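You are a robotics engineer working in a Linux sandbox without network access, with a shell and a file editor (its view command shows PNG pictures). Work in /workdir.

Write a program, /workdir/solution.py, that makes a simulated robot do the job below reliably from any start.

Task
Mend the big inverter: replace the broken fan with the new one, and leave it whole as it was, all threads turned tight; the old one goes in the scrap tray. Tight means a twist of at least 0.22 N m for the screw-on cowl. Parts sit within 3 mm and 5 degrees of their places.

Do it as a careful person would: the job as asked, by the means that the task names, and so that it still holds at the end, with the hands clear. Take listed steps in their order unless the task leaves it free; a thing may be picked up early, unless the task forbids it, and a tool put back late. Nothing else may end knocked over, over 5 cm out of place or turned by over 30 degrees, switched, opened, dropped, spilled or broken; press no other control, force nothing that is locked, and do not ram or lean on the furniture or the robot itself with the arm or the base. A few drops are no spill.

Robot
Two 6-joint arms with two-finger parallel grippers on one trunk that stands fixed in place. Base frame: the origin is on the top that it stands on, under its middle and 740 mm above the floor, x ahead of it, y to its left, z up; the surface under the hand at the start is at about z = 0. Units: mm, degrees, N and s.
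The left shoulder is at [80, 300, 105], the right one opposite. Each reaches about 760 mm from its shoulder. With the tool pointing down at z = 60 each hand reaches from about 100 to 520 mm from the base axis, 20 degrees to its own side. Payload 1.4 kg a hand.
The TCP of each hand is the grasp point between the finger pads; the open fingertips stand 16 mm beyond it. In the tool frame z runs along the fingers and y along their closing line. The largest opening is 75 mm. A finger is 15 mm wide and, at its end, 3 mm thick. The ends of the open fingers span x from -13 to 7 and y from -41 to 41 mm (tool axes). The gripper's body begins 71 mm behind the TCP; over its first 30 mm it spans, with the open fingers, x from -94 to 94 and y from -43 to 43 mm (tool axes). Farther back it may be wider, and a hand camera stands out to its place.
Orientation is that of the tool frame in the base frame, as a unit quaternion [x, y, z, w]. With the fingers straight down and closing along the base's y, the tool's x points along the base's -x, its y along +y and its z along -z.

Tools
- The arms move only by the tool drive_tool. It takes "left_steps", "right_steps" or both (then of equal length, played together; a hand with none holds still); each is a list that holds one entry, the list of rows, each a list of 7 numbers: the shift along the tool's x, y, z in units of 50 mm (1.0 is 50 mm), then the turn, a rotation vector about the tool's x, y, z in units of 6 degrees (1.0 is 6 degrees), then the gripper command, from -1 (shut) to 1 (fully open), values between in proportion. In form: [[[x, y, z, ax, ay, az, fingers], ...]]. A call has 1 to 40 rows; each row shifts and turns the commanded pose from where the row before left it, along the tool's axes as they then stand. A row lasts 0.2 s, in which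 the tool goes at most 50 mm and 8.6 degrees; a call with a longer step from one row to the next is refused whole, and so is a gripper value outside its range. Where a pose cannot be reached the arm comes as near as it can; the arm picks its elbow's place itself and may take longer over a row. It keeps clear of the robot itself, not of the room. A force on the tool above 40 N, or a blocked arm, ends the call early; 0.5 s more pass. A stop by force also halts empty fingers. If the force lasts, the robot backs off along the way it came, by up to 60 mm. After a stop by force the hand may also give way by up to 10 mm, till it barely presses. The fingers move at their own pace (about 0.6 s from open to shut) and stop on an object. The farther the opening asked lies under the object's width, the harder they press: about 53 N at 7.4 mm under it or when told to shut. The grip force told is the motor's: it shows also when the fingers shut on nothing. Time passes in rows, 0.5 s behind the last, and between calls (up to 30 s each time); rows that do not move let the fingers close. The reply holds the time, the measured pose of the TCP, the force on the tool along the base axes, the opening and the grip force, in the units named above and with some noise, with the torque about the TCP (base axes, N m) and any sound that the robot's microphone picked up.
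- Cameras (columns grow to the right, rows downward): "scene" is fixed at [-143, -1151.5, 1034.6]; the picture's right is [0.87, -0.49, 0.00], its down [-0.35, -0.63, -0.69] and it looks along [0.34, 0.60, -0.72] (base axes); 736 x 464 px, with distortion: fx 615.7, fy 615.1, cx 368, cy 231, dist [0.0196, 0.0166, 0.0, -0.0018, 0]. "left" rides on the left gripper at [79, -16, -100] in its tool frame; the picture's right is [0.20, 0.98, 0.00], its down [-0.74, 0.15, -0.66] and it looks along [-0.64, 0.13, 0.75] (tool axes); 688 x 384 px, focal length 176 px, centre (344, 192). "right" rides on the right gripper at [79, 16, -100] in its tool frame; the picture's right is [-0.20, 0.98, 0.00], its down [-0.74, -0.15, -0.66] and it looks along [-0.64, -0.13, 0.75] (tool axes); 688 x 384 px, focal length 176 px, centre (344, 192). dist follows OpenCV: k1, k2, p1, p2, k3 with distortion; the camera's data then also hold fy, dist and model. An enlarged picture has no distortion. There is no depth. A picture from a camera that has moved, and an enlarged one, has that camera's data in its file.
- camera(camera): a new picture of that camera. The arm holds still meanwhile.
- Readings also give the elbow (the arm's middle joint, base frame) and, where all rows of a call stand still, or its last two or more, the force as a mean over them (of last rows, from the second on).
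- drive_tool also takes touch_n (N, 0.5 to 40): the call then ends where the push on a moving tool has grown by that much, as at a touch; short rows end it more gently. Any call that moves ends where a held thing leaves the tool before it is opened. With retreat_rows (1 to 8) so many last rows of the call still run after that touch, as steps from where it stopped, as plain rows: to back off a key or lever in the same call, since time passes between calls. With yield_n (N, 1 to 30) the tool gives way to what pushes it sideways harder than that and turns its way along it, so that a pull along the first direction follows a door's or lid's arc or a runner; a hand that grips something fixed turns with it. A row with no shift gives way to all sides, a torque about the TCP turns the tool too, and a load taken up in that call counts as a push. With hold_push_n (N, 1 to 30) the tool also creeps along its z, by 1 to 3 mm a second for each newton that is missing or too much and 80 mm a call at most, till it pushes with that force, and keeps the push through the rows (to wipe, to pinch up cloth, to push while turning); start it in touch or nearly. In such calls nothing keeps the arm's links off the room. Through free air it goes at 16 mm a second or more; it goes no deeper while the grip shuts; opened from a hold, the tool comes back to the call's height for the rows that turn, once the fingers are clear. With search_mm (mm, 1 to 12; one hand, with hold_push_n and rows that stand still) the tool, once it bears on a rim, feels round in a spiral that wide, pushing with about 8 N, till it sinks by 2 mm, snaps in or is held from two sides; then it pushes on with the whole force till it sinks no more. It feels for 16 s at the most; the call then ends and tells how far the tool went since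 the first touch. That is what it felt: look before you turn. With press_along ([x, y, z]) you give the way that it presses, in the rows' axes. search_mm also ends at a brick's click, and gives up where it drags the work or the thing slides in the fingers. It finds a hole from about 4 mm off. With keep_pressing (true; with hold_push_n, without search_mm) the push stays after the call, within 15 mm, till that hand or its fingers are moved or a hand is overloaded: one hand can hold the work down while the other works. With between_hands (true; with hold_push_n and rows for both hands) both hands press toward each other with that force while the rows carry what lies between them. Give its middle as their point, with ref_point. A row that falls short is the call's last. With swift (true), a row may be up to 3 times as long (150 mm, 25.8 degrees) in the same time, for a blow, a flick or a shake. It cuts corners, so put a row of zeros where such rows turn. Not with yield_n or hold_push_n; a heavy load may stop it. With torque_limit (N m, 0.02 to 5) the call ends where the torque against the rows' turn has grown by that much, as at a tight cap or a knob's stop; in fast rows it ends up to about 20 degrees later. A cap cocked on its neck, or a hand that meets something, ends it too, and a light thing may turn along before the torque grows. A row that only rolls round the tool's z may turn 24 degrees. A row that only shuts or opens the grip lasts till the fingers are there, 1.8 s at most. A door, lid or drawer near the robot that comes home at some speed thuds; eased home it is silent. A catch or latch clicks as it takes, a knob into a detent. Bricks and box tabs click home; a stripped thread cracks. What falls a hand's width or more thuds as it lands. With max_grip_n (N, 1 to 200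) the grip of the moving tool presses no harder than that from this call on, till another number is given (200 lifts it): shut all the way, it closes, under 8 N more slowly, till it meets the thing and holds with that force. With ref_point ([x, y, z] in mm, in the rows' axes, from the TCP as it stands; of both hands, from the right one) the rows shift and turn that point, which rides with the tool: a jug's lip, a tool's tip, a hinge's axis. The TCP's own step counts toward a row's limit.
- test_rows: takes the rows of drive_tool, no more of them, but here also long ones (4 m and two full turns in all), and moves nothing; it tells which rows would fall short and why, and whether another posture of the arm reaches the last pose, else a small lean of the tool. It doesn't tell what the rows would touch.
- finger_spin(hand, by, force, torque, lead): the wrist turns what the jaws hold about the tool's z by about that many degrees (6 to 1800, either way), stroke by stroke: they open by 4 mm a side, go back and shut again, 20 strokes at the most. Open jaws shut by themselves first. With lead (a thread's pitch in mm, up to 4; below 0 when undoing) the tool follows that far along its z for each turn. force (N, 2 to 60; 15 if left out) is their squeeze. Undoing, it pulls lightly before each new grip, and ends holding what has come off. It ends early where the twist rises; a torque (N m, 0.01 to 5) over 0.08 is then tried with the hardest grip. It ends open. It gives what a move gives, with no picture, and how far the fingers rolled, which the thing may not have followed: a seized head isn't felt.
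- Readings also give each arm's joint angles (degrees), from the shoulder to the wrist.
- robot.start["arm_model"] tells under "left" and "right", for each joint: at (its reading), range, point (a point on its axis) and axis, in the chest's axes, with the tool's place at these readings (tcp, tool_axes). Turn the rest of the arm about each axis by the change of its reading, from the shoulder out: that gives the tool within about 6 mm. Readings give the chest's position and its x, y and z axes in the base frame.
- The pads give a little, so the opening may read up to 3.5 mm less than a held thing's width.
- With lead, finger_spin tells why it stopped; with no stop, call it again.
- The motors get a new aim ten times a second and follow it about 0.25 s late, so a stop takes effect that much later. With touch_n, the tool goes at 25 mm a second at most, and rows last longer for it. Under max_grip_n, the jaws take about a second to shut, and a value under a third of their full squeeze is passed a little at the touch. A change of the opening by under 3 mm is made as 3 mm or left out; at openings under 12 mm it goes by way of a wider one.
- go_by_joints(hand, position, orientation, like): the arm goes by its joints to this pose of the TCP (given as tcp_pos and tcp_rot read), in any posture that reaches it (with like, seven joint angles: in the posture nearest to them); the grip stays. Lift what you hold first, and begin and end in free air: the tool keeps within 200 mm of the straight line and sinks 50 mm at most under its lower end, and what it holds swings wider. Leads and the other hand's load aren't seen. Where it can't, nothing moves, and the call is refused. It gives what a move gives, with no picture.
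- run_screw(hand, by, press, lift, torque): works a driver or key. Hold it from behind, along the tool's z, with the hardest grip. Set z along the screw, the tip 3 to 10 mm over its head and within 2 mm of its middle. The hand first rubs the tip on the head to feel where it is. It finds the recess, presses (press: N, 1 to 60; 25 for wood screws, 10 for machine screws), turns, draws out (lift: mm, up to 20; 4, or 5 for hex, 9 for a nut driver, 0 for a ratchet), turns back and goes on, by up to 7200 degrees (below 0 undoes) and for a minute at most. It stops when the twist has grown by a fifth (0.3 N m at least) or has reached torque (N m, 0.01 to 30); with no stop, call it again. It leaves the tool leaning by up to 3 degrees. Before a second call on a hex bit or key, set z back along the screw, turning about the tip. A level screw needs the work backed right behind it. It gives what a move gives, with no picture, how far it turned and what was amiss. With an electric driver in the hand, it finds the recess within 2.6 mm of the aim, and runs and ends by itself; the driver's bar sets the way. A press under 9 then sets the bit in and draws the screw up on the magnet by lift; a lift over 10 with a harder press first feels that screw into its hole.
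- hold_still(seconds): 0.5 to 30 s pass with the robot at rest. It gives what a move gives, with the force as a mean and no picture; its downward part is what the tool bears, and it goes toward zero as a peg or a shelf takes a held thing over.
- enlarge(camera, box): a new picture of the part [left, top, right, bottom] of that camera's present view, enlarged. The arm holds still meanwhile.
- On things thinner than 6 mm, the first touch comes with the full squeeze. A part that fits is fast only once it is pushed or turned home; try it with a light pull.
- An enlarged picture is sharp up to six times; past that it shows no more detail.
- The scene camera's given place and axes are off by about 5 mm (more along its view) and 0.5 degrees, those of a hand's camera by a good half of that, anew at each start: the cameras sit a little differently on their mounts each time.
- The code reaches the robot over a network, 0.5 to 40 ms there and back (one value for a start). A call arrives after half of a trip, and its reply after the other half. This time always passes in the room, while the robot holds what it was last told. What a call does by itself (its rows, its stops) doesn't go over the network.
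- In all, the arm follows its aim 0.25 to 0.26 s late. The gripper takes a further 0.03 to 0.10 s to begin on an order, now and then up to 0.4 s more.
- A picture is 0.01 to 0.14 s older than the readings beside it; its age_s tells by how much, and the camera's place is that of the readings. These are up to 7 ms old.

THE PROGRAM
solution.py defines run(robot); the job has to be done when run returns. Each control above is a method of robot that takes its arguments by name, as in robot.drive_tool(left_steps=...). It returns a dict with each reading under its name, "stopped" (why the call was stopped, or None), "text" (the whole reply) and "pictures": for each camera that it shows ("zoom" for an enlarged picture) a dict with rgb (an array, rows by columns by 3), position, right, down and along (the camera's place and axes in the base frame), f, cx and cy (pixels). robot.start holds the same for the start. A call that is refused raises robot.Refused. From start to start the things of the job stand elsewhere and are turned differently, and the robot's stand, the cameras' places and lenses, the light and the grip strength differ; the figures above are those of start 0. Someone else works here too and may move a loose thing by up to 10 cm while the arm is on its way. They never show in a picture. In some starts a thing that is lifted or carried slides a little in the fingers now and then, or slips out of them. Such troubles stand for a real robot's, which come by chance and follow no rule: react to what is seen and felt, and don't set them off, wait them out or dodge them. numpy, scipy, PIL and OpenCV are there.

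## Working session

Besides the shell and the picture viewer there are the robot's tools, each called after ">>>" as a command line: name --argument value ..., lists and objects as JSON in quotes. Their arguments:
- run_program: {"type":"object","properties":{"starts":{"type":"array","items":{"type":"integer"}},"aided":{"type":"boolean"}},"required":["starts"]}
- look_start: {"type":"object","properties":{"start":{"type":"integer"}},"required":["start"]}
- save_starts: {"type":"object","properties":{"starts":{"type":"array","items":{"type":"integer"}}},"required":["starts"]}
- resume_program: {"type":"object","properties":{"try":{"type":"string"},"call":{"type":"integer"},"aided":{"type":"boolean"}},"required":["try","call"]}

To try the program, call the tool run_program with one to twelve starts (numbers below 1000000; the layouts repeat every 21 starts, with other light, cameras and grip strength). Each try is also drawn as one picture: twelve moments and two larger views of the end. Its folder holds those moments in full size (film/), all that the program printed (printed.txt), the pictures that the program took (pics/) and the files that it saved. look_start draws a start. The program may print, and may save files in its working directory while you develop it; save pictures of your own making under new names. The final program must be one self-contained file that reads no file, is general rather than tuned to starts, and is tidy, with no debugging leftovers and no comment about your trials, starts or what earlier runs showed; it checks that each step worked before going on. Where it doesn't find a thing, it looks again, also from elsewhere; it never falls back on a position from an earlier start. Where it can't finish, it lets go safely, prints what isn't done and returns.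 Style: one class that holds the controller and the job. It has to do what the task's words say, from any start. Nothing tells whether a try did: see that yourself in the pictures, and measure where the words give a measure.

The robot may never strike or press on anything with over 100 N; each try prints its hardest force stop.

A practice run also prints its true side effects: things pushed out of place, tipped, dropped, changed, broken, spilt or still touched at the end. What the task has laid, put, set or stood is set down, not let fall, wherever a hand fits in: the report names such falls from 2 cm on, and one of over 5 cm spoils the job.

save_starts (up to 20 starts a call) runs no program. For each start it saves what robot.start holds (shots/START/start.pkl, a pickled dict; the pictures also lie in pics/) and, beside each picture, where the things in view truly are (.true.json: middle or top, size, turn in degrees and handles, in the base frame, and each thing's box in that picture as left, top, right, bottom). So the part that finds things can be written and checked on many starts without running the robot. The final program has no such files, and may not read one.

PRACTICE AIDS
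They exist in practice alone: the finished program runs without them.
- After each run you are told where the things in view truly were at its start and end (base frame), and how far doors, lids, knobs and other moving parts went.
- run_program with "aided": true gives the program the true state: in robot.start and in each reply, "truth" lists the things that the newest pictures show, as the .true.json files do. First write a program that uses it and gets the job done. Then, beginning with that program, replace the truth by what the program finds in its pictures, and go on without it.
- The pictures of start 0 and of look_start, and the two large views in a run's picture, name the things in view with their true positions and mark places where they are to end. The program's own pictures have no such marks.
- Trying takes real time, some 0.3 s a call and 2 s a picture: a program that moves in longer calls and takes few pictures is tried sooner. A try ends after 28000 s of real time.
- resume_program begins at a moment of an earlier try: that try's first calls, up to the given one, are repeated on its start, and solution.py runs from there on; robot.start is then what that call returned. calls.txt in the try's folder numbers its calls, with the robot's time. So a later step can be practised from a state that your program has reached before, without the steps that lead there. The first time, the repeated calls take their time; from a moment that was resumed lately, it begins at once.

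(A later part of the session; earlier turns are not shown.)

```bash
cd /workdir && cat src/part3.py | sed -n 1,520p
```

```text
def surroundings(model, pose, margin):
    """Points round the part of a thing that is measured."""
    return placed(pose, drum([model.span + margin], (max(model.top - 30, 0), model.top + 5)).corners)


def stacked(goals):
    """The poses of a list of (pose, cost), shaped to be combined with each of some grips."""
    return np.array([pose for pose, _ in goals]).reshape(-1, 1, 4, 4)


def pinch(pads, tilt, width, cost):
    """A grip, in a thing's frame. The pads close along the y of their frame, tilted about it, and leave along its z."""
    return Record(pose=pads @ turn(-tilt * Y) @ FLIP @ shift(0, 0, -10), away=pads[:3, 2], width=width, cost=cost)


def handle_grip(model, yaw, tilt):
    width = model.widths[int(yaw % 180 == 90)]
    return pinch(upright(0, 0, model.hold, yaw), tilt, width, 0.4 * abs(tilt - 12) + 6 * (width > model.widths[0]))


def usual_grips(model):
    return [handle_grip(model, yaw, tilt) for yaw, tilt in grid(model.grips, (-15, 0, 10, 20, 30))]


def all_grips(model):
    """Also those for a thing that has tumbled: aslant, by its two faces, by a cup's wall and across a fan's frame.

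    A cup that stands on its handle is scooped up by its faces, with one finger pitched in under its edge.
    """
    form, grips = model.form, usual_grips(model)
    grips += [handle_grip(model, yaw, tilt) for yaw, tilt in grid(model.grips, (-45, -30, 45))]
    slant = 0.88 * model.top
    scoop = shift(-3, 0, model.height - 9) @ turn(25 * Y) @ shift(0, 0, -slant / 2 - 8.5)
    for side, yaw, tilt in grid(form.sides, (90, 270), (-25, 0, 25)):
        rim, across = turn(side * Z) @ shift(form.half - 2, 0, 0), turn(90 * Y) @ turn(yaw * Z)
        grips.append(pinch(rim @ shift(-2, 0, model.top / 2) @ across, tilt, model.top, 25))
        if form.hollow:
            grips.append(pinch(rim @ scoop @ across, tilt, slant, 35))
            grips.append(pinch(rim @ shift(0, 0, 4) @ FLIP @ turn(yaw * Z), tilt, 4, 25 + 0.4 * abs(tilt)))
    if not form.hollow:
        grips += [pinch(upright(0, 0, model.top / 2, side) @ turn(tilt * Y) @ shift(0, 0, 5), 0, 2 * form.half, 20)
                  for side, tilt in grid(form.sides, range(0, 360, 15))]
    return grips


def tipped(model, angle, side):
    """The pose of a thing that touches the bench, tipped by an angle toward one of its sides."""
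    pose = turn(angle * Y) @ turn(side * Z) @ shift(0, 0, -model.top / 2)
    return shift(0, 0, -min(placed(pose, part.corners)[:, 2].min() for part in model.solids)) @ pose


def hand_height(tools):
    return (tools[..., 2, :3] @ HAND.T).min(-1) + tools[..., 2, 3]


def righting_grips(model):
    """The grips with which a thing can be set on an edge, from where it sinks upright."""
    poses = np.array([tipped(model, angle, side) for angle, side in grid(TIPS, model.form.sides)])
    return [grip for grip in all_grips(model)
            if ((hand_height(poses @ grip.pose) > 16) & ((poses @ grip.pose)[:, 2, 2] < -0.25)).any()]


TIPS = (22, 35, 46)
PLAY = np.array([0.16, 0, 0, 0, 0.12, 0.1])
PITCH = 3.0
FREE_TURN = 620
STROKE_TILT = 20
TWIST = 0.7
HAND = np.vstack([grid((-94, -60, -30, 0, 30, 60, 94), (-43, 0, 43), (-71,)), grid((-94, 104), (-43, 0, 43), (-105,)),
                  grid((-100, 10), (-50, 50), (-170, -230))])
LID = grid(range(-165, 80, 10), range(-70, 71, 10), [85])
LOOSE_HEIGHT = 64
WALL = 420
ZONE = ((60, 530), (-800, 800))
ON_BENCH, AT_NECK, IN_HAND = (5, 5, 5, 0.7, 0.7, 5), (4, 4, 0.7, 0.25, 0.25, 3), (3, 0.6, 3, 0.5, 3, 1)
LOOSE, ASLANT = (20, 20, 20, 6, 6, 10), (5, 5, 5, 3, 3, 5)
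HOVER = 32


class Mender:
    """Finds the parts, moves the arms and does the job. A step that goes wrong raises RuntimeError and is tried again."""

    def __init__(self, robot):
        self.robot = robot
        self.poses = {}
        self.fallen = set()
        self.studied = None
        self.avoided = []
        self.main = None
        self.turned = 0.0
        self.filter_yaw = None
        self.snapped = False
        self.arms = [self.new_arm(name, side) for name, side in (("left", 1), ("right", -1))]
        self.take_readings(robot.start)

    # Readings and the arms' own errors

    def new_arm(self, name, side):
        start = self.robot.start
        build = arm_lengths(start["arm_model"][name], np.array(start["chest position"]))
        reading = frame(start[f"{name}_tcp_pos"], Rotation.from_quat(start[f"{name}_tcp_rot"]).as_matrix())
        arm = Record(name=name, side=side, build=build, first=reading, command=reading, fingers=1.0,
                     joints=backward(build, reading)[0], lag=np.zeros(6), errors=np.zeros(15), calibrated=False,
                     mount=np.linalg.inv(reading) @ camera_pose(start["pictures"][name]), load=None, held=None,
                     grip=None, measured=False, barred=[])
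        home = self.post(arm, 0)
        arm.room = solid(np.vstack([placed(home, np.vstack([HAND, grid([0], (-45, 45), [17])])),
                                    drum([60], (0, 380), middle=build.base).corners]))
        return arm

    def take_readings(self, reply):
        for arm in self.arms:
            if f"{arm.name}_tcp_pos" in reply:
                axes = Rotation.from_quat(reply[f"{arm.name}_tcp_rot"]).as_matrix()
                arm.reading = frame(reply[f"{arm.name}_tcp_pos"], axes)
                joints = backward(arm.build, arm.reading)[0]
                arm.lag, arm.joints = np.clip(arm.lag + joints - arm.joints, -PLAY, PLAY), joints
                arm.opening, arm.torque = reply[f"{arm.name}_opening"], reply[f"{arm.name}_ft_torque"][2]

    def call(self, control, **arguments):
        try:
            reply = getattr(self.robot, control)(**arguments)
        except self.robot.Refused as refusal:
            raise RuntimeError(f"{control} was refused: {refusal}") from refusal
        self.take_readings(reply)
        self.snapped |= "snap" in reply.get("text", "")
        return reply

    @staticmethod
    def true_tool(arm, joints, errors):
        """Errors are six joint offsets, a shift of the base, and a shift and a turn of the camera."""
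        return shift(*errors[6:9]) @ forward(arm.build, joints + errors[:6])

    def tool(self, arm):
        return self.true_tool(arm, arm.joints - arm.lag, arm.errors)[0]

    @staticmethod
    def joints_for(arm, tools):
        return backward(arm.build, shift(*-arm.errors[6:9]) @ tools) - arm.errors[:6] + arm.lag

    def leeway(self, arm, joints):
        """How far the joints are from their ends, and the idle arm's elbow from the wall that may be beside it."""
        least = np.minimum(joints - arm.build.limits[:, 0], arm.build.limits[:, 1] - joints).min(-1)
        if arm is self.main:
            return least
        swing = np.radians(arm.side * joints[:, 0])
        elbow = arm.side * skeleton(arm.build, joints)[2, :, 1] + 55 * abs(np.sin(swing)) + 45 * abs(np.cos(swing))
        return np.minimum(least, (WALL + 8 - elbow) / 2)

    @staticmethod
    def bearing(arm, pose):
        x, y, _ = pose[:3, 3] - arm.build.base
        return np.degrees(np.arctan2(y, x))

    @staticmethod
    def distance(arm, pose):
        return length((pose[:3, 3] - arm.build.base)[:2])

    # Room to move

    def furniture(self, arm):
        """What is in a hand's way: the shelf, the mast, both arms, a wall beyond the idle arm, the tray."""
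        fixed = [solid([(x, y, z) for y in (-1000, 1000) for x, z in ((535, 0), (535, 75), (700, 380), (700, 0))]),
                 drum([50], (0, 90)), drum([32], (0, 700)), drum([52], (0, 150), middle=arm.build.base)]
        fixed += [other.room for other in self.arms if other is not arm]
        if self.main is not None:
            fixed.append(block((-200, 700), -self.main.side * np.array([WALL, 600]), (0, 700)))
        if "tray" in self.poses:
            fixed.append(solid(placed(self.poses["tray"], grid((-68, 68), (-58, 58), (0, 24)))))
        return [(np.eye(4), body) for body in fixed]

    def things(self, *but):
        return [(pose, part) for name, pose in self.poses.items() if name not in but for part in MODELS[name].solids]

    @staticmethod
    def clearance(points, obstacles):
        """The least distance from the obstacles of each set of points."""
        least = np.full(points.shape[:-2], np.inf)
        for pose, body in obstacles:
            heights = (points - pose[:3, 3]) @ (pose[:3, :3] @ body.planes[:, :3].T) + body.planes[:, 3]
            least = np.minimum(least, heights.max(-1).min(-1))
        return least

    def post(self, arm, bearing, distance=0):
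        """A high pose near the arm's base, from which its camera overlooks the bench."""
        return upright(*arm.build.base[:2], 0, bearing) @ shift(max(distance, 170), 0, 205) @ turn(-12 * Y) @ FLIP

    def within_reach(self, arm, tool, margin=2.5):
        """The joints for a pose in free air, with the fingers tilted out or in as far as the wrist needs."""
        axis = turn(self.joints_for(arm, tool)[0, 0] * Z)[:3, 1]
        tools = [nudged(tool, np.r_[ZERO, -tilt * axis]) for tilt in sorted(range(-15, 60), key=abs)]
        joints = self.joints_for(arm, np.array(tools))
        for least in (margin, 0.3):
            fits = self.leeway(arm, joints) > least
            if fits.any():
                return joints[fits.argmax()]
        raise RuntimeError(f"a pose is beyond the {arm.name} arm")

    def line(self, arm, tool, step):
        """The joints on a straight way from a pose, as far as the arm can follow it."""
        way = [self.within_reach(arm, tool)]
        for part in np.linspace(ZERO, step, int(length(step) / 15) + 2)[1:]:
            try:
                way.append(self.within_reach(arm, shift(*part) @ tool))
            except RuntimeError:
                return np.array(way + way[-1:])
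        return np.array(way)

    # Moving

    @staticmethod
    def rows_for(arm, joints, pace, turn_pace):
        """The robot's rows from the commanded pose through rows of joint angles, and the pose where they end."""
        rows, pose = [], arm.command
        for goal in forward(arm.build, joints):
            step = gap(pose, goal)
            count = int(max(length(step[:3]) / pace, length(step[3:]) / turn_pace)) + 1
            for _ in range(count):
                axes = pose[:3, :3].T
                rows.append([*(axes @ step[:3] / count / 50).tolist(), *(axes @ step[3:] / count / 6).tolist(), arm.fingers])
                pose = nudged(pose, step / count)
        return rows, pose

    def play(self, arm, joints, pace, rests=0, **options):
        rows, arm.command = self.rows_for(arm, joints, pace, 7)
        rows += [[0.0] * 6 + [arm.fingers]] * rests
        for first in range(0, len(rows), 40):
            reply = self.call("drive_tool", **{f"{arm.name}_steps": [rows[first:first + 40]]}, **options)
            if reply["stopped"]:
                break
        miss = gap(arm.reading, arm.command)
        if reply["stopped"] or "hold_push_n" in options or length(miss[:3]) > 20 or length(miss[3:]) > 8:
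            arm.command = arm.reading
        return reply

    def drive(self, arm, joints, pace=25.0, rests=0, **options):
        """Go through rows of joint angles, at most pace mm in a row of the robot's; back off from what stops the arm."""
        way = np.vstack([arm.joints, joints])
        reply = self.play(arm, joints, pace, rests, **options)
        if arm.load and arm.opening < arm.grip.width / 5:
            self.find_fallen(arm)
        if reply["stopped"] and not {"touch_n", "torque_limit"} & set(options):
            self.avoided.append(self.tool(arm)[:3, 3])
            self.play(arm, way[:max(length(way - arm.joints).argmin(), 1)][::-1][:3], 8)
            raise RuntimeError(f"the {arm.name} arm met something")
        return reply

    def stay(self, arm, rests=0, **options):
        return self.drive(arm, backward(arm.build, arm.command), rests=rests, **options)

    def glide(self, arm, tool, pace=25.0, **options):
        return self.drive(arm, self.within_reach(arm, tool, 0.8)[None], pace, **options)

    def settle(self, arm, tool, tolerance=0.6, tries=5):
        """Work off what the soft joints leave between the tool and a pose in free air."""
        for _ in range(tries):
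            miss = gap(self.tool(arm), tool)
            if length(miss[:3] * (1, 1, 0.6)) < tolerance and length(miss[3:]) < 1.2 * tolerance:
                return
            arm.command = arm.reading
            self.glide(arm, tool, 8)

    @staticmethod
    def bulk(arm):
        """Points round a hand and its load, in the tool frame."""
        load = [placed(arm.held, part.corners) for part in MODELS[arm.load].solids] if arm.load else []
        return np.vstack([HAND, finger_points(arm.opening), *load])

    def route(self, arm, goal):
        """The joints for going up, across at the lowest height that is clear, and down to the goal."""
        start, points, fixed, things = self.tool(arm), self.bulk(arm), self.furniture(arm), self.things(arm.load)
        margin = 8 if arm.calibrated else 22
        fixed_margin = min(4, self.clearance(placed(start, points), fixed) - 4)
        floor = LOOSE_HEIGHT + margin if length(gap(start, goal)[:2]) > 60 else margin
        for height in np.arange(max(start[2, 3], goal[2, 3]), 290, 8):
            up, down = (self.line(arm, pose, (height - pose[2, 3]) * Z) for pose in (start, goal))
            across = np.linspace(up[-1], down[-1], int(abs(down[-1] - up[-1]).max() / 3) + 2)
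            swept = placed(self.true_tool(arm, across, arm.errors), points)
            if (self.clearance(swept, fixed).min() > fixed_margin and self.clearance(swept, things).min() > margin
                    and swept[..., 2].min() > floor):
                return up, across[::-2][::-1], down[::-1]
        raise RuntimeError(f"no clear way for the {arm.name} hand")

    def follow(self, arm, up, across, down):
        descent = self.true_tool(arm, down, arm.errors)
        top, end = descent[[0, -1]]
        if abs(up[-1] - up[0]).max() > 0.4:
            self.drive(arm, up[1:])
        self.drive(arm, across, 30)
        if top[2, 3] > end[2, 3] + 2:
            self.settle(arm, top, 5, 2)
            if self.clearance(placed(descent, self.bulk(arm)), self.things(arm.load)).min() > 7:
                self.drive(arm, down[1:], 15)
            elif self.lower(arm, end, touch=9, step=6) > 6:
                self.rise(arm, 20)
                raise RuntimeError(f"something is in the way of the {arm.name} hand")
        self.settle(arm, end, 2.5, 3)
        if length(gap(self.tool(arm), end)[:3]) > 12:
            raise RuntimeError(f"the {arm.name} hand fell short")

    def travel(self, arm, goal):
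        self.follow(arm, *self.route(arm, goal))

    def approach(self, arm, tool, offset=ZERO):
        """Travel to an offset from a pose, or bar that pose from later plans if the arm can't get on to it."""
        arm.barred.append(tool)
        try:
            legs = self.route(arm, shift(*offset) @ tool)
            joints = np.vstack([*legs, self.line(arm, tool, offset)[::-1]])
            beside = [self.within_reach(arm, shift(*step) @ tool, 0.8) for step in grid((-9, 9), (-9, 9), [0])]
            rows = self.rows_for(arm, np.vstack([joints[::-(len(joints) // 30 + 1)][::-1], beside]), np.inf, np.inf)[0]
            if "fall short" in self.call("test_rows", **{f"{arm.name}_steps": [rows]})["text"]:
                return False
        except RuntimeError:
            return False
        self.follow(arm, *legs)
        arm.barred.pop()
        return True

    def lower(self, arm, tool, beyond=0.0, touch=6, step=3.0, up=Z):
        """Go down to a pose, or so far beyond it, in short steps that keep to the line.

        It ends where something is in the way, and gives the height that is left.
        """
        left, halts = gap(tool, self.tool(arm))[:3] @ up, 0
        heights = np.linspace(left, -beyond, int(abs(left + beyond) / step) + 2)[1:]
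        for count, height in enumerate([*heights, -beyond]):
            arm.command = nudged(arm.command, 0.7 * gap(arm.command, arm.reading))
            reply = self.glide(arm, shift(*height * up) @ tool, step * 0.7, touch_n=touch + 4 * halts if count else 18)
            before, left = left, gap(tool, self.tool(arm))[:3] @ up
            halts = halts + 1 if reply["stopped"] and before - left < 1.2 else 0
            if halts == 2 or height == -beyond and not reply["stopped"]:
                break
        return left

    def rise(self, arm, height, pace=10.0, up=Z):
        self.drive(arm, self.line(arm, self.tool(arm), height * up)[1:], pace)

    def press(self, arm, force, rests=5):
        down = self.tool(arm)[:3, :3].T @ -Z
        return self.stay(arm, rests, hold_push_n=force, press_along=down.tolist())

    def set_fingers(self, arm, opening):
        arm.fingers = float(np.clip(opening / 37.5 - 1, -1, 1))
        self.stay(arm)

    def park(self, arm):
        home = self.post(arm, 0)
        if length(gap(self.tool(arm), home)[:3]) > 30:
            self.travel(arm, home)

    def use(self, arm):
        for other in self.arms:
            if other is not arm:
                self.park(other)

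    # Seeing

    def snapshot(self, arm, points=None):
        """A picture of a hand's camera (the scene's for no arm), enlarged about the points if some are given."""
        name = arm.name if arm else "scene"
        if points is None:
            picture = self.call("camera", camera=name)["pictures"][name]
        else:
            whole = self.robot.start["pictures"][name]
            eye = self.tool(arm) @ nudged(arm.mount, arm.errors[9:]) if arm else camera_pose(whole)
            size = np.array(whole["rgb"].shape[1::-1])
            pixels = np.clip(project(view_of(whole, eye), points), 0, size)
            half = size / 2 * np.clip((np.ptp(pixels, axis=0) / size).max(), 1 / 6, 0.99)
            centre = np.clip((pixels.min(0) + pixels.max(0)) / 2, half, size - half)
            box = np.r_[centre - half, centre + half].astype(int).tolist()
            picture = self.call("enlarge", camera=name, box=box)["pictures"]["zoom"]
        if arm is None:
            return view_of(picture, camera_pose(picture))
        reading = frame(arm.reading[:3, 3], camera_pose(picture)[:3, :3] @ arm.mount[:3, :3].T)
        joints = backward(arm.build, reading)[0] - arm.lag
        view = view_of(picture, self.true_tool(arm, joints, arm.errors)[0] @ nudged(arm.mount, arm.errors[9:]))
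        view.joints = joints
        return view

    def limbs(self, arm):
        """An arm and its hand as rough bodies."""
        joints = skeleton(arm.build, arm.joints)[:, 0]
        joints[0, 2], ball = 0, np.vstack([48 * np.eye(3), -48 * np.eye(3), grid(*[(-28, 28)] * 3)])
        links = [solid(np.vstack([start + ball, end + ball])) for start, end in zip(joints, joints[1:])]
        plate = (frame(joints[0]), block((-40, 40), (-105, 105), (0, 12)), 0)
        return [(np.eye(4), link, 0) for link in links] + [(self.tool(arm), solid(HAND), 0), plate]

    def covers(self, arm, name):
        """The bodies that may hide a thing from a camera."""
        poses = {other: pose for other, pose in self.poses.items() if other != name}
        bodies = [limb for other in self.arms if other is not arm for limb in self.limbs(other)]
        bodies += [(self.tool(other), finger, 1.5) for other in self.arms for finger in finger_solids(other.opening)]
        if arm and arm.load not in (None, name):
            poses[arm.load] = self.tool(arm) @ arm.held
        return bodies + [(pose, part, 1.0 if arm and other == arm.load else -0.5)
                         for other, pose in poses.items() for part in MODELS[other].solids]

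    def examine(self, arm, view, name, guess, spread, half=12, heights=(0,), swing=None, enough=0.6):
        """Recognise a thing that stands about as guessed; of its like turns, give that nearest to the guess."""
        model, covers = MODELS[name], self.covers(arm, name)
        step = 190 / model.radius
        turns = np.arange(0, model.likeness, step) if swing is None else around(swing, step)
        offsets = grid(around(half, 2), around(half, 2), heights)
        pose = recognise(view, model, [guess @ turn(angle * Z) for angle in turns], offsets, spread, covers, enough)
        if pose is None:
            return None
        pose = along_bar(view, pose, model, covers)
        return pose @ turn(model.period * round(wrapped(heading(guess) - heading(pose)) / model.period) * Z)

    def look(self, arm, name, half=12):
        """Measure a thing where it is thought to be; tells whether it is there."""
        model, known = MODELS[name], self.poses[name]
        guess = upright(*known[:3, 3], heading(known))
        if name in self.fallen:
            view = self.snapshot(arm, middle_of(model, known) + grid(*[(-1, 1)] * 3) * (model.span + half))
            pose = recognise_tumbled(view, model, known, self.covers(arm, name))
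            if pose is not None and lean(pose) < 35:
                pose = self.examine(arm, view, name, pose, ASLANT, 16, (-10, 0, 10), enough=0.66)
            elif pose is not None and lean(pose) > 120 and model.form.hollow:
                pose = pose @ turn(gap(pose, known)[3:] @ pose[:3, 2] * Z)
            pose = pose if pose is not None and self.plausible(view, name, pose) else None
        elif name == "inverter":
            view = self.snapshot(arm, surroundings(model, guess, half))
            pose = self.examine(arm, view, name, shift(0, 0, -guess[2, 3]) @ guess, AT_NECK, 8, swing=6)
        else:
            view = self.snapshot(arm, surroundings(model, guess, half))
            pose = self.examine(arm, view, name, guess, ON_BENCH, half + 2, (-5, 0, 5))
        if pose is not None:
            self.poses[name] = pose
        return pose is not None

    def plausible(self, view, name, pose):
        """Whether a pose can be a thing's: not sunk in the bench or in another thing, and of the thing's colour."""
        model, others = MODELS[name], self.things(name, "tray")
        corners, middle = placed(pose, model.solids[0].corners), middle_of(model, pose)
        inside = middle + (np.linspace(0.2, 0.9, 8)[:, None, None] * (corners - middle)).reshape(-1, 3)
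        return (min(corners[:, 2].min(), self.clearance(corners, others)) > -12
                and self.clearance(middle[None], others) > 3
                and redness(view, inside) < 0.4 and model.tones[0] < tone(view, inside) < model.tones[1])

    def likely_places(self, arm, name, heights, last):
        """Where a camera's whole view shows something like a thing, the likeliest places first."""
        model, view, covers, places = MODELS[name], self.snapshot(arm), self.covers(arm, name), []
        eye = view.pose[:3, 3]
        for height in heights:
            for place, contrast in zip(*blobs(view, model, height, *ZONE)):
                middle = (place + model.top * Z)[None]
                if name in self.fallen:
                    patch = middle + grid(around(20, 5), around(20, 5), [0])
                    possible = (height == 0 or self.on_inverter(place, 10)) and redness(view, patch) < 0.45
                    middle = eye + (middle - eye) * (eye[2] - height - 5) / (eye[2] - middle[0, 2])
                else:
                    possible = name in ("cowl", "old fan") or self.clearance(middle, self.things(name)) > 15
                if possible and not hidden(eye, middle, covers)[0]:
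                    nearness = 0 if last is None else np.exp(-length(place[:2] - last[:2, 3]) / 150)
                    places.append((contrast * (1 + 2 * nearness), place))
        return [place for _, place in sorted(places, key=lambda entry: -entry[0])]

    def on_inverter(self, point, margin):
        lid = (self.poses["inverter"], block((-178, 88), (-78, 78), (-999, 999)))
        return self.clearance(point[None], [lid]) < margin

    def check_place(self, arm, name, place, last):
        """Tell from an enlarged picture whether a thing stands upright at a place."""
        model = MODELS[name]
        view = self.snapshot(arm, surroundings(model, frame(place), 30))
        guess = upright(*place, 0 if last is None else heading(last))
        spread = ON_BENCH if arm is None or arm.calibrated else LOOSE
        pose = self.examine(arm, view, name, guess, spread, 26, (0,) if spread is ON_BENCH else (-14, 0, 14), enough=0.66)
        if pose is not None:
            eye, middle = view.pose[:3, 3], pose[:3, 3] + model.top * Z
            if spread is ON_BENCH:
                middle = eye + (middle - eye) * (place[2] + model.top - eye[2]) / (middle[2] - eye[2])
            self.poses[name] = upright(*middle[:2], place[2], heading(pose))
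        return pose is not None

    def viewpoints(self, name):
        """Take a hand's camera to one place after another above a thing; the other arm's, where the first can't go."""
        model, height, reached = MODELS[name], self.poses[name][2, 3], 0
        for arm in sorted(self.arms, key=lambda arm: (not arm.calibrated, self.distance(arm, self.poses[name]))):
            for swing, back in ((0, 0), (50, 0), (-50, 0), (25, 20), (-25, 20), (0, 55), (-30, 55), (30, 55)):
                spot = upright(*middle_of(model, self.poses[name])[:2], height + 2 * model.radius + 45,
                               self.bearing(arm, self.poses[name]) + swing)
                self.use(arm)
                if self.approach(arm, spot @ shift(-back, 0, 0) @ turn(-12 * Y) @ FLIP):
                    reached += 1
                    yield arm
            if reached > 1:
                return

    def study(self, name, place):
        """Tell whether a fallen thing lies at a place, and how. Unless it stands upright, two views have to agree."""
        self.poses[name], sights = frame(place), []
        for count, arm in enumerate(self.viewpoints(name), 1):
            if self.look(arm, name, 25):
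                pose = self.poses[name]
                agreed = any(length(pose[:3, 3] - other[:3, 3]) < 9 and pose[:3, 2] @ other[:3, 2] > 0.99 for other in sights)
                if agreed or lean(pose) < 4 and abs(pose[2, 3]) < 10:
                    self.studied = name
                    return True
                sights.append(pose)
            if count > 2 * len(sights) + 1 or count == 5:
                break
        return False

    def lookouts(self, last):
        """The cameras to search with, one after the other; the arms are taken to new places in between."""
        arms = sorted(self.arms, key=lambda arm: (arm is not self.main, arm.side))
        if last is not None:
            yield min(arms, key=lambda arm: length(gap(self.tool(arm), last)[:3]))
        yield None
        for arm in arms:
            bearings = -arm.side * np.array((0, 40, 75, -40, -75) if arm is self.main else (0, 40, 75))
            aim = -arm.side * 30 if last is None else self.bearing(arm, last)
            for bearing in sorted(bearings, key=lambda bearing: abs(bearing - aim)):
                self.use(arm)
                if self.approach(arm, self.post(arm, bearing, 0 if arm is self.main else 230)):
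```

```bash
cd /workdir && cat src/part3.py | sed -n 520,860p
```

```text
                if self.approach(arm, self.post(arm, bearing, 0 if arm is self.main else 230)):
                    yield arm
                    yield None

    def search(self, name, heights=(0,)):
        """Find a thing anew: with the cameras as they stand, then from other places."""
        last, was_fitted = self.poses.get(name), self.at_neck(name) is not None
        if name in self.fallen or not any(self.check_place(arm, name, place, last) for arm in self.lookouts(last)
                                          for place in self.likely_places(arm, name, heights, last)[:3]):
            if last is None or name == "tray" or "inverter" not in self.poses:
                raise RuntimeError(f"the {name} was not found")
            self.fallen.add(name)
            return self.search_fallen(name, last)
        if was_fitted and self.at_neck(name) is None and self.poses[name][2, 3] > 40:
            self.find_inverter(self.poses["inverter"], 110)

    def search_fallen(self, name, last):
        neck, below, studied = self.poses["inverter"][:3, 3] + 80 * Z, middle_of(MODELS[name], last) * (1, 1, 0), []
        first = neck if length((below - neck)[:2]) < 45 else below + 88 * Z * self.on_inverter(below, 0)
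        for arm in self.lookouts(last):
            places = [first, *self.likely_places(arm, name, (0, 88), last)]
            places.insert(5, neck)
            for place in [place for place in places if all(length(place - other) > 30 for other in studied)][:2]:
                studied.append(place)
                if self.study(name, place):
                    return self.note_if_upright(name)
        self.poses[name] = last
        raise RuntimeError(f"the {name} was not found")

    def note_if_upright(self, name):
        """A thing that has landed level on the bench, or a cowl back on its neck, counts as fallen no longer."""
        pose = np.linalg.inv(self.poses["inverter"]) @ self.poses[name]
        on_neck = name == "cowl" and length(pose[:2, 3]) < 6 and pose[2, 3] < 96
        if lean(pose) < 4 and (pose[2, 3] < 10 or on_neck):
            self.fallen.discard(name)

    def find_inverter(self, guess, half, turns=(0,)):
        """Recognise the inverter from above a guessed place; what sits in it goes along if it has been moved."""
        arm, fitted = self.main, {name: self.at_neck(name) for name in self.poses}
        self.use(arm)
        for side in (0, 20, -20):
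            self.travel(arm, self.post(arm, self.bearing(arm, guess) + side, self.distance(arm, guess) - 90))
            view = self.snapshot(arm)
            reddest = max((guess @ turn(angle * Z) for angle in turns), key=lambda pose: redness(view, placed(pose, LID)))
            pose = self.examine(arm, view, "inverter", reddest, AT_NECK, half, swing=30, enough=0.52)
            if pose is not None and redness(view, placed(pose, LID)) > 0.2:
                self.poses["inverter"] = pose
                self.poses.update({name: pose @ inside for name, inside in fitted.items() if inside is not None})
                return
        raise RuntimeError("the inverter was not found")

    def check_inverter(self, arm):
        """Measure the inverter from close by; failing that, make sure from above that it has not been moved."""
        if not self.look(arm, "inverter"):
            known, tool = self.poses["inverter"], self.tool(arm)
            self.find_inverter(known, 110)
            if length(gap(known, self.poses["inverter"])) > 6:
                raise RuntimeError("the inverter was not where it had been")
            self.travel(arm, tool)

    def see_fingertips(self, arm):
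        """Where the fingertips appear in the tool frame, by the camera's stated mount; None against a dark ground."""
        view = self.snapshot(arm, placed(self.tool(arm), grid((-30, 18), (-54, 54), (-10, 25))))
        view.pose = arm.mount
        tips, offsets = finger_shape(arm.opening, np.sign(arm.mount[1, 3])), grid(*[around(11, 1)] * 3)
        scores = match(view, slope_fields(view, 3), np.eye(4), tips, offsets)
        pose, share, _ = fit(view, shift(*offsets[scores.argmax()]), tips, (5, 5, 5, 0.3, 0.3, 0.3), reach=1)
        return placed(pose, 10 * Z[None])[0] if share > 0.65 else None

    def calibrate(self, arm, name):
        """Learn the arm's errors by viewing a thing that stands level at a known height from several sides."""
        model, sights, tips = MODELS[name], [], None
        self.poses[name][2, 3] *= self.poses[name][2, 3] > 20
        self.use(arm)
        self.set_fingers(arm, 75)
        for x, y, z, swing, tilt in ((-25, 0, 68, 0, 20), (0, 0, 42, 50, 20), (0, 0, 42, -50, 20), (-40, 45, 50, -15, 20),
                                     (15, -30, 40, 10, 20), (0, 0, 45, 30, 28), (-20, 0, 55, -30, 15), (0, 20, 45, 60, 15)):
            known = self.poses[name]
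            spot = upright(*known[:3, 3], self.bearing(arm, known)) @ upright(x, y, model.height + z, swing)
            if not self.approach(arm, spot @ turn(-tilt * Y) @ FLIP):
                continue
            if tips is None:
                tips = self.see_fingertips(arm)
            half = (40, 20, 14)[min(len(sights), 2)]
            view = self.snapshot(arm, surroundings(model, known, half))
            pose = self.examine(arm, view, name, known, LOOSE, half, around(half / 3, 7))
            if pose is not None:
                sights.append((view.joints, np.linalg.inv(view.pose) @ pose @ shift(0, 0, model.top)))
                misses = self.solve_errors(arm, name, sights, tips)
            if len(sights) >= 5 and tips is not None or not sights and swing:
                break
        if len(sights) < 3 or np.median(length(misses[:, :3])) > 2.5:
            arm.errors = np.zeros(15)
            self.search(name, (known[2, 3],))
            raise RuntimeError(f"the {name} was not seen well enough to calibrate the {arm.name} arm")
        arm.calibrated = True

    def solve_errors(self, arm, name, sights, tips):
        model, known = MODELS[name], self.poses[name]
        joints, seen = (np.array(part) for part in zip(*sights))
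        first = backward(arm.build, arm.first)
        noise = np.repeat((0.5, 0.25) if name == "cowl" else (0.8, 0.8), 3)

        def misses(values):
            mark = upright(*values[15:17], known[2, 3] + model.top, values[17])
            poses = self.true_tool(arm, joints, values) @ nudged(arm.mount, values[9:15]) @ seen
            steps = np.array([gap(mark, pose @ turn(model.likeness * round(
                wrapped(values[17] - heading(pose)) / model.likeness) * Z)) for pose in poses])
            return steps

        def residuals(values):
            scaled = (misses(values) / noise).ravel()
            drift = self.true_tool(arm, first, values)[0, :3, 3] - arm.first[:3, 3]
            parts = [scaled / (1 + scaled ** 2 / 6) ** 0.25, drift / 6, values[:6] / (0.7, 0.7, 0.7, 4, 4, 4),
                     values[9:12] / 5, values[12:15] / 0.3]
            if tips is not None:
                moved = nudged(arm.mount, values[9:15]) @ np.linalg.inv(arm.mount)
                parts.append((placed(moved, tips[None])[0] - 10 * Z) / 0.5)
            return np.concatenate(parts)

        latest = self.true_tool(arm, joints[-1], arm.errors)[0] @ nudged(arm.mount, arm.errors[9:]) @ seen[-1]
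        values = least_squares(residuals, np.r_[arm.errors, latest[:2, 3], heading(latest)]).x
        arm.errors = values[:15]
        self.poses[name] = upright(*values[15:17], known[2, 3], values[17])
        return misses(values)

    def find_fallen(self, arm):
        name, arm.load = arm.load, None
        self.poses[name] = frame(middle_of(MODELS[name], self.tool(arm) @ arm.held) * (1, 1, 0))
        self.fallen.add(name)
        self.set_fingers(arm, 75)
        self.rise(arm, max(190 - self.tool(arm)[2, 3], 15))
        self.search(name)
        raise RuntimeError(f"the {name} slipped out of the hand")

    def check_load(self, arm):
        """Measure how the thing sits in the hand."""
        model = MODELS[arm.load]
        view = self.snapshot(arm, surroundings(model, self.tool(arm) @ arm.held, 8))
        view.pose = nudged(arm.mount, arm.errors[9:])
        guesses = [shift(0, 0, 10) @ turn(angle * Y) @ shift(0, 0, -10) @ arm.held for angle in around(20, 4)]
        fingers = [(np.eye(4), finger, 1.5) for finger in finger_solids(arm.opening)]
        pose = recognise(view, model, guesses, grid(around(12, 1.5), [0], around(18, 1.5)), IN_HAND, fingers, 0.68)
        arm.measured = pose is not None
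        if arm.measured:
            arm.held = pose

    # Choosing grips and places

    def strain(self, arm, name, tools, margin):
        """A cost for each tool pose: infinite where it is barred, too low, or it or its lift is near a joint's end."""
        costs = np.full(tools.shape[:-2], np.inf)
        usable = hand_height(tools) > 2 * margin - 2
        for barred in arm.barred:
            usable &= abs((tools - barred) / (0.14, 0.14, 0.14, 30)).max((-1, -2)) > 1
        if usable.any():
            rise = 10 if name in self.fallen else MODELS[name].rise
            joints, lifted = (self.joints_for(arm, shift(0, 0, z) @ tools[usable]) for z in (0, rise))
            leeway = np.minimum(self.leeway(arm, joints), self.leeway(arm, lifted))
            effort = 0.1 * abs(joints[:, 5]) + 0.3 * abs(joints[:, 4] - 90) + 2 * np.maximum(10 - leeway, 0)
            costs[usable] = np.where(leeway > margin, effort, np.inf)
        return costs

    def crowding(self, pose, grip, obstacles, margin):
        """A cost for how near the hand comes to anything on its way to a grip on a thing at a pose."""
        rooms = []
        for points in (HAND, finger_points(min(grip.width + 17, 75))):
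            points = placed(pose, np.vstack([placed(grip.pose, points) + step * grip.away for step in (0, HOVER)]))
            rooms.append(min(self.clearance(points, obstacles), points[:, 2].min()))
        return 3 * max(6 - rooms[1], 0) if rooms[0] > margin and rooms[1] > 0 else np.inf

    def choose(self, arm, name, goals, margin, source, grips, accept=None):
        """The best of the grips on a thing at source (None: in the hand) and the index of a goal for it, or None."""
        obstacles = self.furniture(arm) + self.things(name)
        tools, costs = np.array([grip.pose for grip in grips]), np.array([grip.cost for grip in grips], float)
        if source is not None:
            costs += self.strain(arm, name, source @ tools, margin)
            for index in np.flatnonzero(np.isfinite(costs)):
                costs[index] += self.crowding(source, grips[index], obstacles, margin)
        usable, refused = np.flatnonzero(np.isfinite(costs)), set()
        if len(usable) == 0 or not goals:
            return None
        poses = stacked(goals)
        costs = costs[usable] + self.strain(arm, name, poses @ tools[usable], margin) + np.c_[[cost for _, cost in goals]]
        for flat in np.argsort(costs, axis=None)[:3000]:
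            goal, index = np.unravel_index(flat, costs.shape)
            if np.isinf(costs[goal, index]):
                break
            if goal not in refused and self.crowding(poses[goal, 0], grips[usable[index]], obstacles, margin) < np.inf:
                if accept is None or accept(poses[goal, 0]):
                    return grips[usable[index]], goal
                refused.add(goal)
        return None

    def free_spots(self, name, step=25):
        """Places on the bench, each with its cost, where a thing has room around it."""
        neck, radius = self.poses["inverter"][:3, 3], 1.25 * MODELS[name].radius
        spots = grid(np.arange(130, 481, step), neck[1] + around(450, step), [2])
        others = [pose[:3, 3] for other, pose in self.poses.items() if other not in (name, "inverter")]
        spare = self.clearance(spots[:, None], self.furniture(self.main) + self.things(name)) - radius
        spare = np.minimum(spare, np.min([length(spots[:, :2] - p[:2]) for p in others + self.avoided], axis=0) - 75 - radius / 2)
        away = length(spots[:, :2] - neck[:2])
        costs = 0.08 * away + 0.5 * np.maximum(45 - spare, 0)
        usable = (spare > 8) & (self.main.side * (spots[:, 1] - neck[1]) < 280)
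        return [(upright(*spot[:2], 0, yaw), cost) for spot, cost in zip(spots[usable], costs[usable])
                for yaw in range(0, 360, 30)]

    def spots_near(self, name, pose, step):
        return [(spot, cost + 0.05 * length(spot[:2, 3] - pose[:2, 3])) for spot, cost in self.free_spots(name, step)]

    def slanted_spots(self, name, attitudes, penalty):
        """Places for a thing that is tipped by an angle toward one of its sides; best with its high side to the arm."""
        spots = self.free_spots(name, 50)
        poses, costs, places = stacked(spots)[:, 0], np.array([cost for _, cost in spots]), []
        outward = (poses[:, :3, 3] - self.main.build.base)[:, :2]
        facing = (poses[:, :2, 0] * outward).sum(1) / length(outward)
        for angle, side in attitudes:
            awkward = 0.2 * abs(length(outward) - 360) + 25 * np.sign(angle - 89) * facing
            places += zip(poses @ tipped(MODELS[name], angle, side), costs + awkward + penalty + angle)
        return places

    def tipping_spots(self, name):
        """Where a thing that is held by its rim can be set on its far edge, to sink upright as the hand draws off."""
        return self.slanted_spots(name, grid(TIPS, MODELS[name].form.sides), 100)

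    def resting_spots(self, name):
        return self.slanted_spots(name, MODELS[name].form.rests, 200)

    def plan(self, name, goals):
        """The arm and grip that take a thing to one of the goals, or else to a spot on the bench on the way."""
        source, usual, fallen = self.poses[name], usual_grips(MODELS[name]), name in self.fallen
        grips = all_grips(MODELS[name]) if fallen else usual
        arms = sorted((arm for arm in self.arms if arm.calibrated or not fallen), key=lambda arm: self.distance(arm, source))
        finishers = [self.main] + [arm for arm in arms if arm is not self.main and name == "old fan"]
        spots = self.spots_near(name, source, 50 if fallen else 25)
        ways = [(finishers, goals, usual, None),
                (arms, spots, grips, lambda spot: any(self.choose(arm, name, goals, 9, spot, usual) for arm in finishers))]
        trials = [(margin, way) for margin in (7, 3) for way in ways]
        if fallen:
            resting, righting = self.resting_spots(name), righting_grips(MODELS[name])
            ways = [(arms, self.tipping_spots(name), righting, None),
                    (arms, resting, grips, lambda spot: self.choose(self.main, name, [(spot, 0)], 9, spot, righting)),
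                    (arms, spots + resting, grips, None)]
            trials += [(margin, way) for way in ways for margin in (7, 3)]
        for margin, (hands, places, choices, accept) in trials:
            for arm in hands:
                choice = self.choose(arm, name, places, margin, source, choices, accept)
                if choice:
                    return arm, choice[0], None if places is goals else places[choice[1]][0]
        for arm in self.arms:
            arm.barred.clear()
        self.search(name)
        raise RuntimeError(f"no grip on the {name} is within reach")

    # Taking and placing

    def clasp(self, arm, name, grip):
        """Shut the fingers on a thing and check its width."""
        self.set_fingers(arm, 0)
        if abs(arm.opening - grip.width) > 3:
            self.set_fingers(arm, grip.width + 24)
            raise RuntimeError(f"the fingers missed the {name}")
        meant, found = np.linalg.inv(grip.pose), np.linalg.inv(self.tool(arm)) @ self.poses[name]
        arm.grip, arm.held = grip, nudged(meant, gap(meant, found) * (1, 0, 1, 0, 1, 0))

    def let_go(self, arm, height):
        """Ease the push, open the fingers and draw them off the load."""
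        self.drive(arm, arm.joints[None], 4)
        name, arm.load = arm.load, None
        self.poses[name] = self.tool(arm) @ arm.held
        (self.fallen.add if lean(self.poses[name]) > 30 else self.fallen.discard)(name)
        self.set_fingers(arm, arm.opening + 16)
        self.rise(arm, height, up=self.poses[name][:3, :3] @ arm.grip.away)

    def confirm(self, arm, name):
        """Whether a thing lies about where its grip was planned. One just studied from above is trusted once."""
        known, trusted, self.studied = self.poses[name], self.studied == name and name in self.fallen, None
        seen = self.look(arm, name, 22)
        step = gap(known, self.poses[name])
        if seen and length(step[:3]) < 15 and length(step[3:]) < 10:
            return True
        if trusted:
            self.poses[name] = known
        elif not seen or name in self.fallen:
            self.search(name, (0, 55, 88) if name == "old fan" else (0, 88))
        return trusted

    def fetch(self, name, goals):
        """Pick a thing up with a grip that suits its goals; gives the spot on the way, if one is needed."""
        for _ in range(25):
            known = self.poses[name]
            arm, grip, stop = self.plan(name, goals())
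            self.use(arm)
            if not arm.calibrated:
                self.calibrate(arm, name)
                continue
            self.set_fingers(arm, grip.width + 17)
            if self.approach(arm, known @ grip.pose, HOVER * known[:3, :3] @ grip.away) and self.confirm(arm, name):
                break
        else:
            raise RuntimeError(f"the {name} was not where it had been seen")
        target, up = self.poses[name] @ grip.pose, self.poses[name][:3, :3] @ grip.away
        self.settle(arm, shift(*28 * up) @ target, 2.5, 2)
        if self.lower(arm, target, touch=9, step=6, up=up) > 5:
            self.rise(arm, 25, up=up)
            arm.barred.append(target)
            raise RuntimeError(f"the fingers were stopped short of the {name}")
        self.settle(arm, target, 1.5, 3)
        self.clasp(arm, name, grip)
        arm.load = name
        self.rise(arm, 12, 3)
        self.rise(arm, MODELS[name].rise - 8)
        self.check_load(arm)
        return stop

    def carry(self, arm, goals, height):
        """Take the load to a height above the best of the goals; gives that goal's index, or None if none suits."""
        grip = Record(**{**vars(arm.grip), "pose": np.linalg.inv(arm.held)})
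        for _ in range(25):
            choice = self.choose(arm, arm.load, goals, 2, None, [grip])
            if choice is None:
                break
            if self.approach(arm, goals[choice[1]][0] @ grip.pose, height * Z):
                self.check_load(arm)
                return choice[1]
        return None

    def deliver(self, arm, goals, height):
        index = self.carry(arm, goals, height)
        if index is None:
            self.set_down(arm)
            raise RuntimeError("the grip did not suit the goal")
        return index

    def put(self, arm, place):
        """Lower the load till it stands, let go, and see that it is there."""
        name = arm.load
        target = place @ np.linalg.inv(arm.held)
        self.settle(arm, shift(0, 0, self.tool(arm)[2, 3] - target[2, 3]) @ target, 3, 3)
        if self.lower(arm, target, 20, step=6) > (15 if arm.measured else 25):
            self.avoided.append(place[:3, 3])
```

```bash
cd /workdir && cat src/part3.py | sed -n 860,1170p
```

```text
            self.avoided.append(place[:3, 3])
            self.rise(arm, 30)
            self.check_load(arm)
            raise RuntimeError(f"something is in the way of the {name}")
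        self.let_go(arm, 45)
        self.poses[name] = place
        if lean(place) < 50:
            self.fallen.discard(name)
            self.poses[name] = upright(*middle_of(MODELS[name], place)[:2], 0, heading(place))
        if not self.look(arm, name, 18):
            self.search(name)

    def set_down(self, arm, stop=None):
        """Set the load down on the bench: at the planned stop, else upright anywhere, else as the grip allows."""
        name = arm.load
        spots = [(stop, -99)] * (stop is not None) + self.spots_near(name, self.tool(arm), 25)
        spots += self.tipping_spots(name) + self.resting_spots(name) if name in self.fallen else []
        index = self.carry(arm, spots, LOOSE_HEIGHT + 8)
        if index is None:
            raise RuntimeError(f"no room to set the {name} down")
        self.put(arm, spots[index][0])

    def holder(self, name):
        return next((arm for arm in self.arms if arm.load == name), None)

    def take(self, name, goals):
        """Get a thing into a hand that can bring it to its goals, by way of the bench if need be."""
        for _ in range(6):
            stop = None if self.holder(name) else self.fetch(name, goals)
            if stop is None:
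                return self.holder(name)
            self.set_down(self.holder(name), stop)
        raise RuntimeError(f"the {name} could not be brought within reach")

    def set_aside(self, name):
        """See to it that a thing stands upright on the bench."""
        for _ in range(6):
            if not self.holder(name) and name not in self.fallen and self.poses[name][2, 3] < 10:
                return
            stop = None if self.holder(name) else self.fetch(name, lambda: self.free_spots(name))
            self.set_down(self.holder(name), stop)
        raise RuntimeError(f"the {name} could not be set aside")

    def at_neck(self, name):
        """A thing's pose in the inverter's frame, if it sits over the neck."""
        if name not in self.poses or "inverter" not in self.poses or self.holder(name) or name in self.fallen:
            return None
        pose = np.linalg.inv(self.poses["inverter"]) @ self.poses[name]
        return pose if length(pose[:2, 3]) < 15 and pose[2, 3] > 40 else None

    def seats(self, name, yaws):
        return [(self.poses["inverter"] @ upright(0, 0, MODELS[name].rest, yaw), cost) for yaw, cost in yaws]

    def insert(self, name, yaws):
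        """Bring a thing over the neck, line it up by sight and lower it to where it comes to rest."""
        model = MODELS[name]
        arm = self.take(name, lambda: self.seats(name, yaws))
        yaw = yaws[self.deliver(arm, self.seats(name, yaws), model.seat + model.rise - model.rest + 2)]

        def target():
            return self.seats(name, [yaw])[0][0] @ np.linalg.inv(arm.held)

        for attempt in range(7):
            self.check_inverter(arm)
            aside = upright(0, 0, 0, 72 * attempt)[:3, 0] * (1.1 if attempt > 1 else 0)
            above = model.entry - model.rest
            self.settle(arm, shift(*aside[:2], above + 18) @ target(), 1.5, 3)
            if self.lower(arm, shift(*aside) @ target(), 5) < 3.5:
                return arm
            self.glide(arm, shift(0, 0, above + 18) @ target(), 4)
            self.check_load(arm)
        self.set_down(arm)
        raise RuntimeError(f"the {name} did not go in")

    # The cowl's thread

    def grip_cowl(self, way):
        """Grip the cowl's bar, by its sides or its ends, at the start of a stroke; way 1 undoes, -1 tightens."""
        arm, model = self.main, MODELS["cowl"]
        known = self.poses["cowl"]
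        swing = way * (heading(known) - self.bearing(arm, known))
        yaw = way * ((swing + 55) % 90 - 55 - swing)
        grip = handle_grip(model, 90 * round(yaw / 90), STROKE_TILT)
        target = shift(0, 0, 2) @ known @ grip.pose
        self.set_fingers(arm, 75)
        if length(gap(self.tool(arm), target)[:3]) < 15:
            self.glide(arm, shift(0, 0, target[2, 3] + 1 - self.tool(arm)[2, 3]) @ self.tool(arm), 3)
            self.drive(arm, np.linspace(backward(arm.build, arm.command)[0], self.joints_for(arm, target)[0], 14)[1:])
            self.settle(arm, target, 2.5, 2)
        else:
            self.travel(arm, shift(0, 0, 30) @ target)
        if not self.look(arm, "cowl") or length(gap(known, self.poses["cowl"])[3:]) > 20:
            self.rise(arm, 40)
            self.search("cowl", (88,))
            raise RuntimeError("the cowl was not where it had been")
        target = self.poses["cowl"] @ grip.pose
        if self.tool(arm)[2, 3] > target[2, 3] + 10:
            self.lower(arm, target, touch=9, step=6)
        self.settle(arm, target, 1.2, 3)
        self.clasp(arm, "cowl", grip)

    def twist(self, angle, step=6.0, **options):
        """Turn the gripped cowl along its thread; gives the reply."""
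        arm = self.main
        before, start = self.tool(arm) @ arm.held, self.true_tool(arm, backward(arm.build, arm.command) - arm.lag, arm.errors)[0]
        axis = frame(self.poses["cowl"][:3, 3])
        angles = np.linspace(0, angle, int(abs(angle) / step) + 2)[1:]
        tools = np.array([axis @ upright(0, 0, PITCH * a / 360, a) @ np.linalg.inv(axis) @ start for a in angles])
        reply = self.drive(arm, self.joints_for(arm, tools), **options)
        done = wrapped(heading(self.tool(arm) @ arm.held) - heading(before))
        self.turned += done
        self.poses["cowl"] = axis @ upright(0, 0, PITCH * done / 360, heading(self.tool(arm) @ arm.held))
        return reply

    def stroke_left(self, way):
        """The angle from the hand's present turn to the end of a stroke."""
        return wrapped(self.bearing(self.main, self.poses["cowl"]) + way * 46 - heading(self.tool(self.main) @ FLIP))

    def lifts_off(self):
        """Try the gripped cowl with a light pull, and take it up if it is free."""
        arm, tool = self.main, self.tool(self.main)
        if self.glide(arm, shift(0, 0, 14) @ tool, 2, touch_n=9)["stopped"] or self.tool(arm)[2, 3] < tool[2, 3] + 7:
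            self.settle(arm, tool, 1.5, 1)
            return False
        arm.load = "cowl"
        self.rise(arm, 28)
        self.check_load(arm)
        return True

    def unscrew(self):
        """Undo the cowl by quarter turns until it lifts off. Once it is loose, no twist may drag the inverter round."""
        for count in range(20):
            self.grip_cowl(1)
            if count == 0 and self.turned > FREE_TURN and self.lifts_off():
                return
            self.twist(self.stroke_left(1), **({"torque_limit": 0.9} if self.turned > FREE_TURN else {}))
            if self.turned > FREE_TURN and self.lifts_off():
                return
            self.set_fingers(self.main, 75)
        raise RuntimeError("the cowl did not come off")

    def screw_on(self):
        """Do the cowl up by quarter turns, pressing lightly, till the twist rises, and then tighten it."""
        arm, idle = self.main, []
        for _ in range(18):
            if arm.fingers > -1:
                self.grip_cowl(-1)
            down = (self.tool(arm)[:3, :3].T @ -Z).tolist()
            if not idle:
                self.press(arm, 6)
            reply = self.twist(self.stroke_left(-1), 5, torque_limit=0.3, hold_push_n=5, press_along=down)
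            idle.append(arm.torque)
            self.press(arm, 1, 4)
            if (reply["stopped"] or idle[-1] > np.median(idle) + 0.25) and self.tighten(min(np.median(idle), 0.3)):
                self.set_fingers(arm, 75)
                self.rise(arm, 30)
                return True
            self.set_fingers(arm, 75)
        return False

    def tighten(self, idle):
        """Turn on in small steps till the twist is well over that of free turning; False if the cowl goes along."""
        for _ in range(12):
            self.twist(-2, rests=3)
            if self.main.torque > idle + TWIST:
                return True
        return False

    # The job

    def survey(self):
        for arm in self.arms:
            if arm.reading[2, 3] < 200:
                self.rise(arm, 215 - arm.reading[2, 3], 15)
        for arm in self.arms:
            self.park(arm)
        self.search("cowl", (MODELS["cowl"].seat,))
        cowl = self.poses["cowl"] = upright(*self.poses["cowl"][:2, 3], MODELS["cowl"].seat, heading(self.poses["cowl"]))
        arm = self.main = min(self.arms, key=lambda arm: self.distance(arm, cowl))
        self.calibrate(arm, "cowl")
        self.find_inverter(upright(*self.poses["cowl"][:2, 3], 0, 0), 2, range(0, 360, 5))
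        for name in ("tray", "new fan"):
            self.search(name)

    def remove_cowl(self):
        if self.at_neck("cowl") is not None:
            self.unscrew()
        self.set_aside("cowl")

    def remove_filter(self):
        if self.filter_yaw is None:
            self.filter_yaw = heading(self.inspect("filter"))
        self.set_aside("filter")

    def inspect(self, name):
        """Look at the inverter and at a thing that should sit in it; gives that thing's pose in the inverter."""
        arm, model = self.main, MODELS[name]
        seat = self.poses["inverter"] @ shift(0, 0, model.seat)
        self.poses.setdefault(name, seat)
        self.use(arm)
        for swing in (0, 40, -40):
            self.travel(arm, upright(*seat[:2, 3], max(model.seat + model.height + 38, 150), self.bearing(arm, seat) + swing)
                        @ turn(-12 * Y) @ FLIP)
            if name != "cowl":
                self.check_inverter(arm)
            if self.look(arm, name):
                return np.linalg.inv(self.poses["inverter"]) @ self.poses[name]
        raise RuntimeError(f"the {name} was not seen in the inverter")

    def tray_places(self):
        return [(self.poses["tray"] @ upright(x, y, 4, yaw), np.hypot(x, y) + 0.2 * abs(wrapped(yaw, 90)))
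                for x, y, yaw in grid((-7, 0, 7), (-7, 0, 7), range(0, 360, 15))]

    def scrap_old_fan(self):
        if "old fan" not in self.poses:
            self.inspect("old fan")
        if self.holder("old fan") or not self.in_tray():
            arm = self.take("old fan", self.tray_places)
            for _ in range(3):
                known, index = self.poses["tray"], self.deliver(arm, self.tray_places(), 45)
                if not self.look(arm, "tray", 20):
                    self.search("tray")
                elif length(gap(known, self.poses["tray"])[:3]) < 15:
                    self.put(arm, self.tray_places()[index][0])
                    break
        if self.holder("old fan") or not self.in_tray():
            raise RuntimeError("the old fan is not in the tray")

    def in_tray(self):
        middle = middle_of(MODELS["old fan"], np.linalg.inv(self.poses["tray"]) @ self.poses["old fan"])
        return (abs(middle) < (50, 40, 38)).all()

    def seated(self, name):
        pose = self.inspect(name)
        return length(pose[:2, 3]) < 5 and abs(pose[2, 3] - MODELS[name].seat) < 3 and lean(pose) < 3

    def fit_new_fan(self):
        self.snapped = False
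        arm = self.insert("new fan", [(0, 0), (180, 0)])
        for force in (12, 18, 24, 30):
            if not self.snapped:
                self.glide(arm, shift(0, 0, -14) @ self.tool(arm), 1.5, touch_n=force)
        if not self.snapped:
            self.rise(arm, 50)
            raise RuntimeError("the new fan did not snap in")
        self.let_go(arm, 40)

    def fit_filter(self):
        arm = self.insert("filter", [(self.filter_yaw + yaw, 30 * (yaw != 0)) for yaw in range(0, 360, 60)])
        self.let_go(arm, 30)
        if not self.seated("filter"):
            raise RuntimeError("the filter does not sit in its place")

    def fit_cowl(self):
        if self.at_neck("cowl") is None:
            arm = self.insert("cowl", [(yaw, 0) for yaw in range(0, 360, 15)])
            self.poses["cowl"], arm.load = self.tool(arm) @ arm.held, None
            self.fallen.discard("cowl")
        if not (self.screw_on() and self.seated("cowl")):
            self.turned = FREE_TURN
            self.unscrew()
            raise RuntimeError("the cowl did not run down its thread")

    def attempt(self, step, tries=10):
        for left in range(tries)[::-1]:
            try:
                return step()
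            except RuntimeError as setback:
                print(f"Setback: {setback}.")
                for arm in self.arms:
                    if arm.load is None and arm.fingers == -1:
                        self.set_fingers(arm, arm.opening + 16)
                if not left:
                    raise

    def unload(self, arm):
        """Set the load down in a free place; failing that, lower it where it is till it bears on something."""
        try:
            self.attempt(lambda: arm.load and self.set_down(arm), 3)
        except RuntimeError:
            if arm.load:
                self.lower(arm, shift(0, 0, 20 - self.tool(arm)[2, 3]) @ self.tool(arm), step=6)
                self.let_go(arm, 45)

    def withdraw(self):
        """Set down whatever is held and take the hands clear."""
        for arm in self.arms:
            try:
                if arm.load:
                    self.unload(arm)
                self.attempt(lambda: self.park(arm), 2)
            except RuntimeError as setback:
                print(f"The {arm.name} hand stays where it is: {setback}.")

    def run(self):
        steps = [("find the parts", self.survey), ("take the cowl off", self.remove_cowl),
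                 ("take the filter out", self.remove_filter), ("scrap the old fan", self.scrap_old_fan),
                 ("fit the new fan", self.fit_new_fan), ("put the filter back", self.fit_filter),
                 ("screw the cowl on tight", self.fit_cowl)]
        try:
            while steps:
                self.attempt(steps[0][1])
                print(f"Done: {steps.pop(0)[0]}.")
        except Exception as trouble:
            print(f"Not done ({trouble}): " + ", ".join(title for title, _ in steps) + ".")
        self.withdraw()


def run(robot):
    Mender(robot).run()
```

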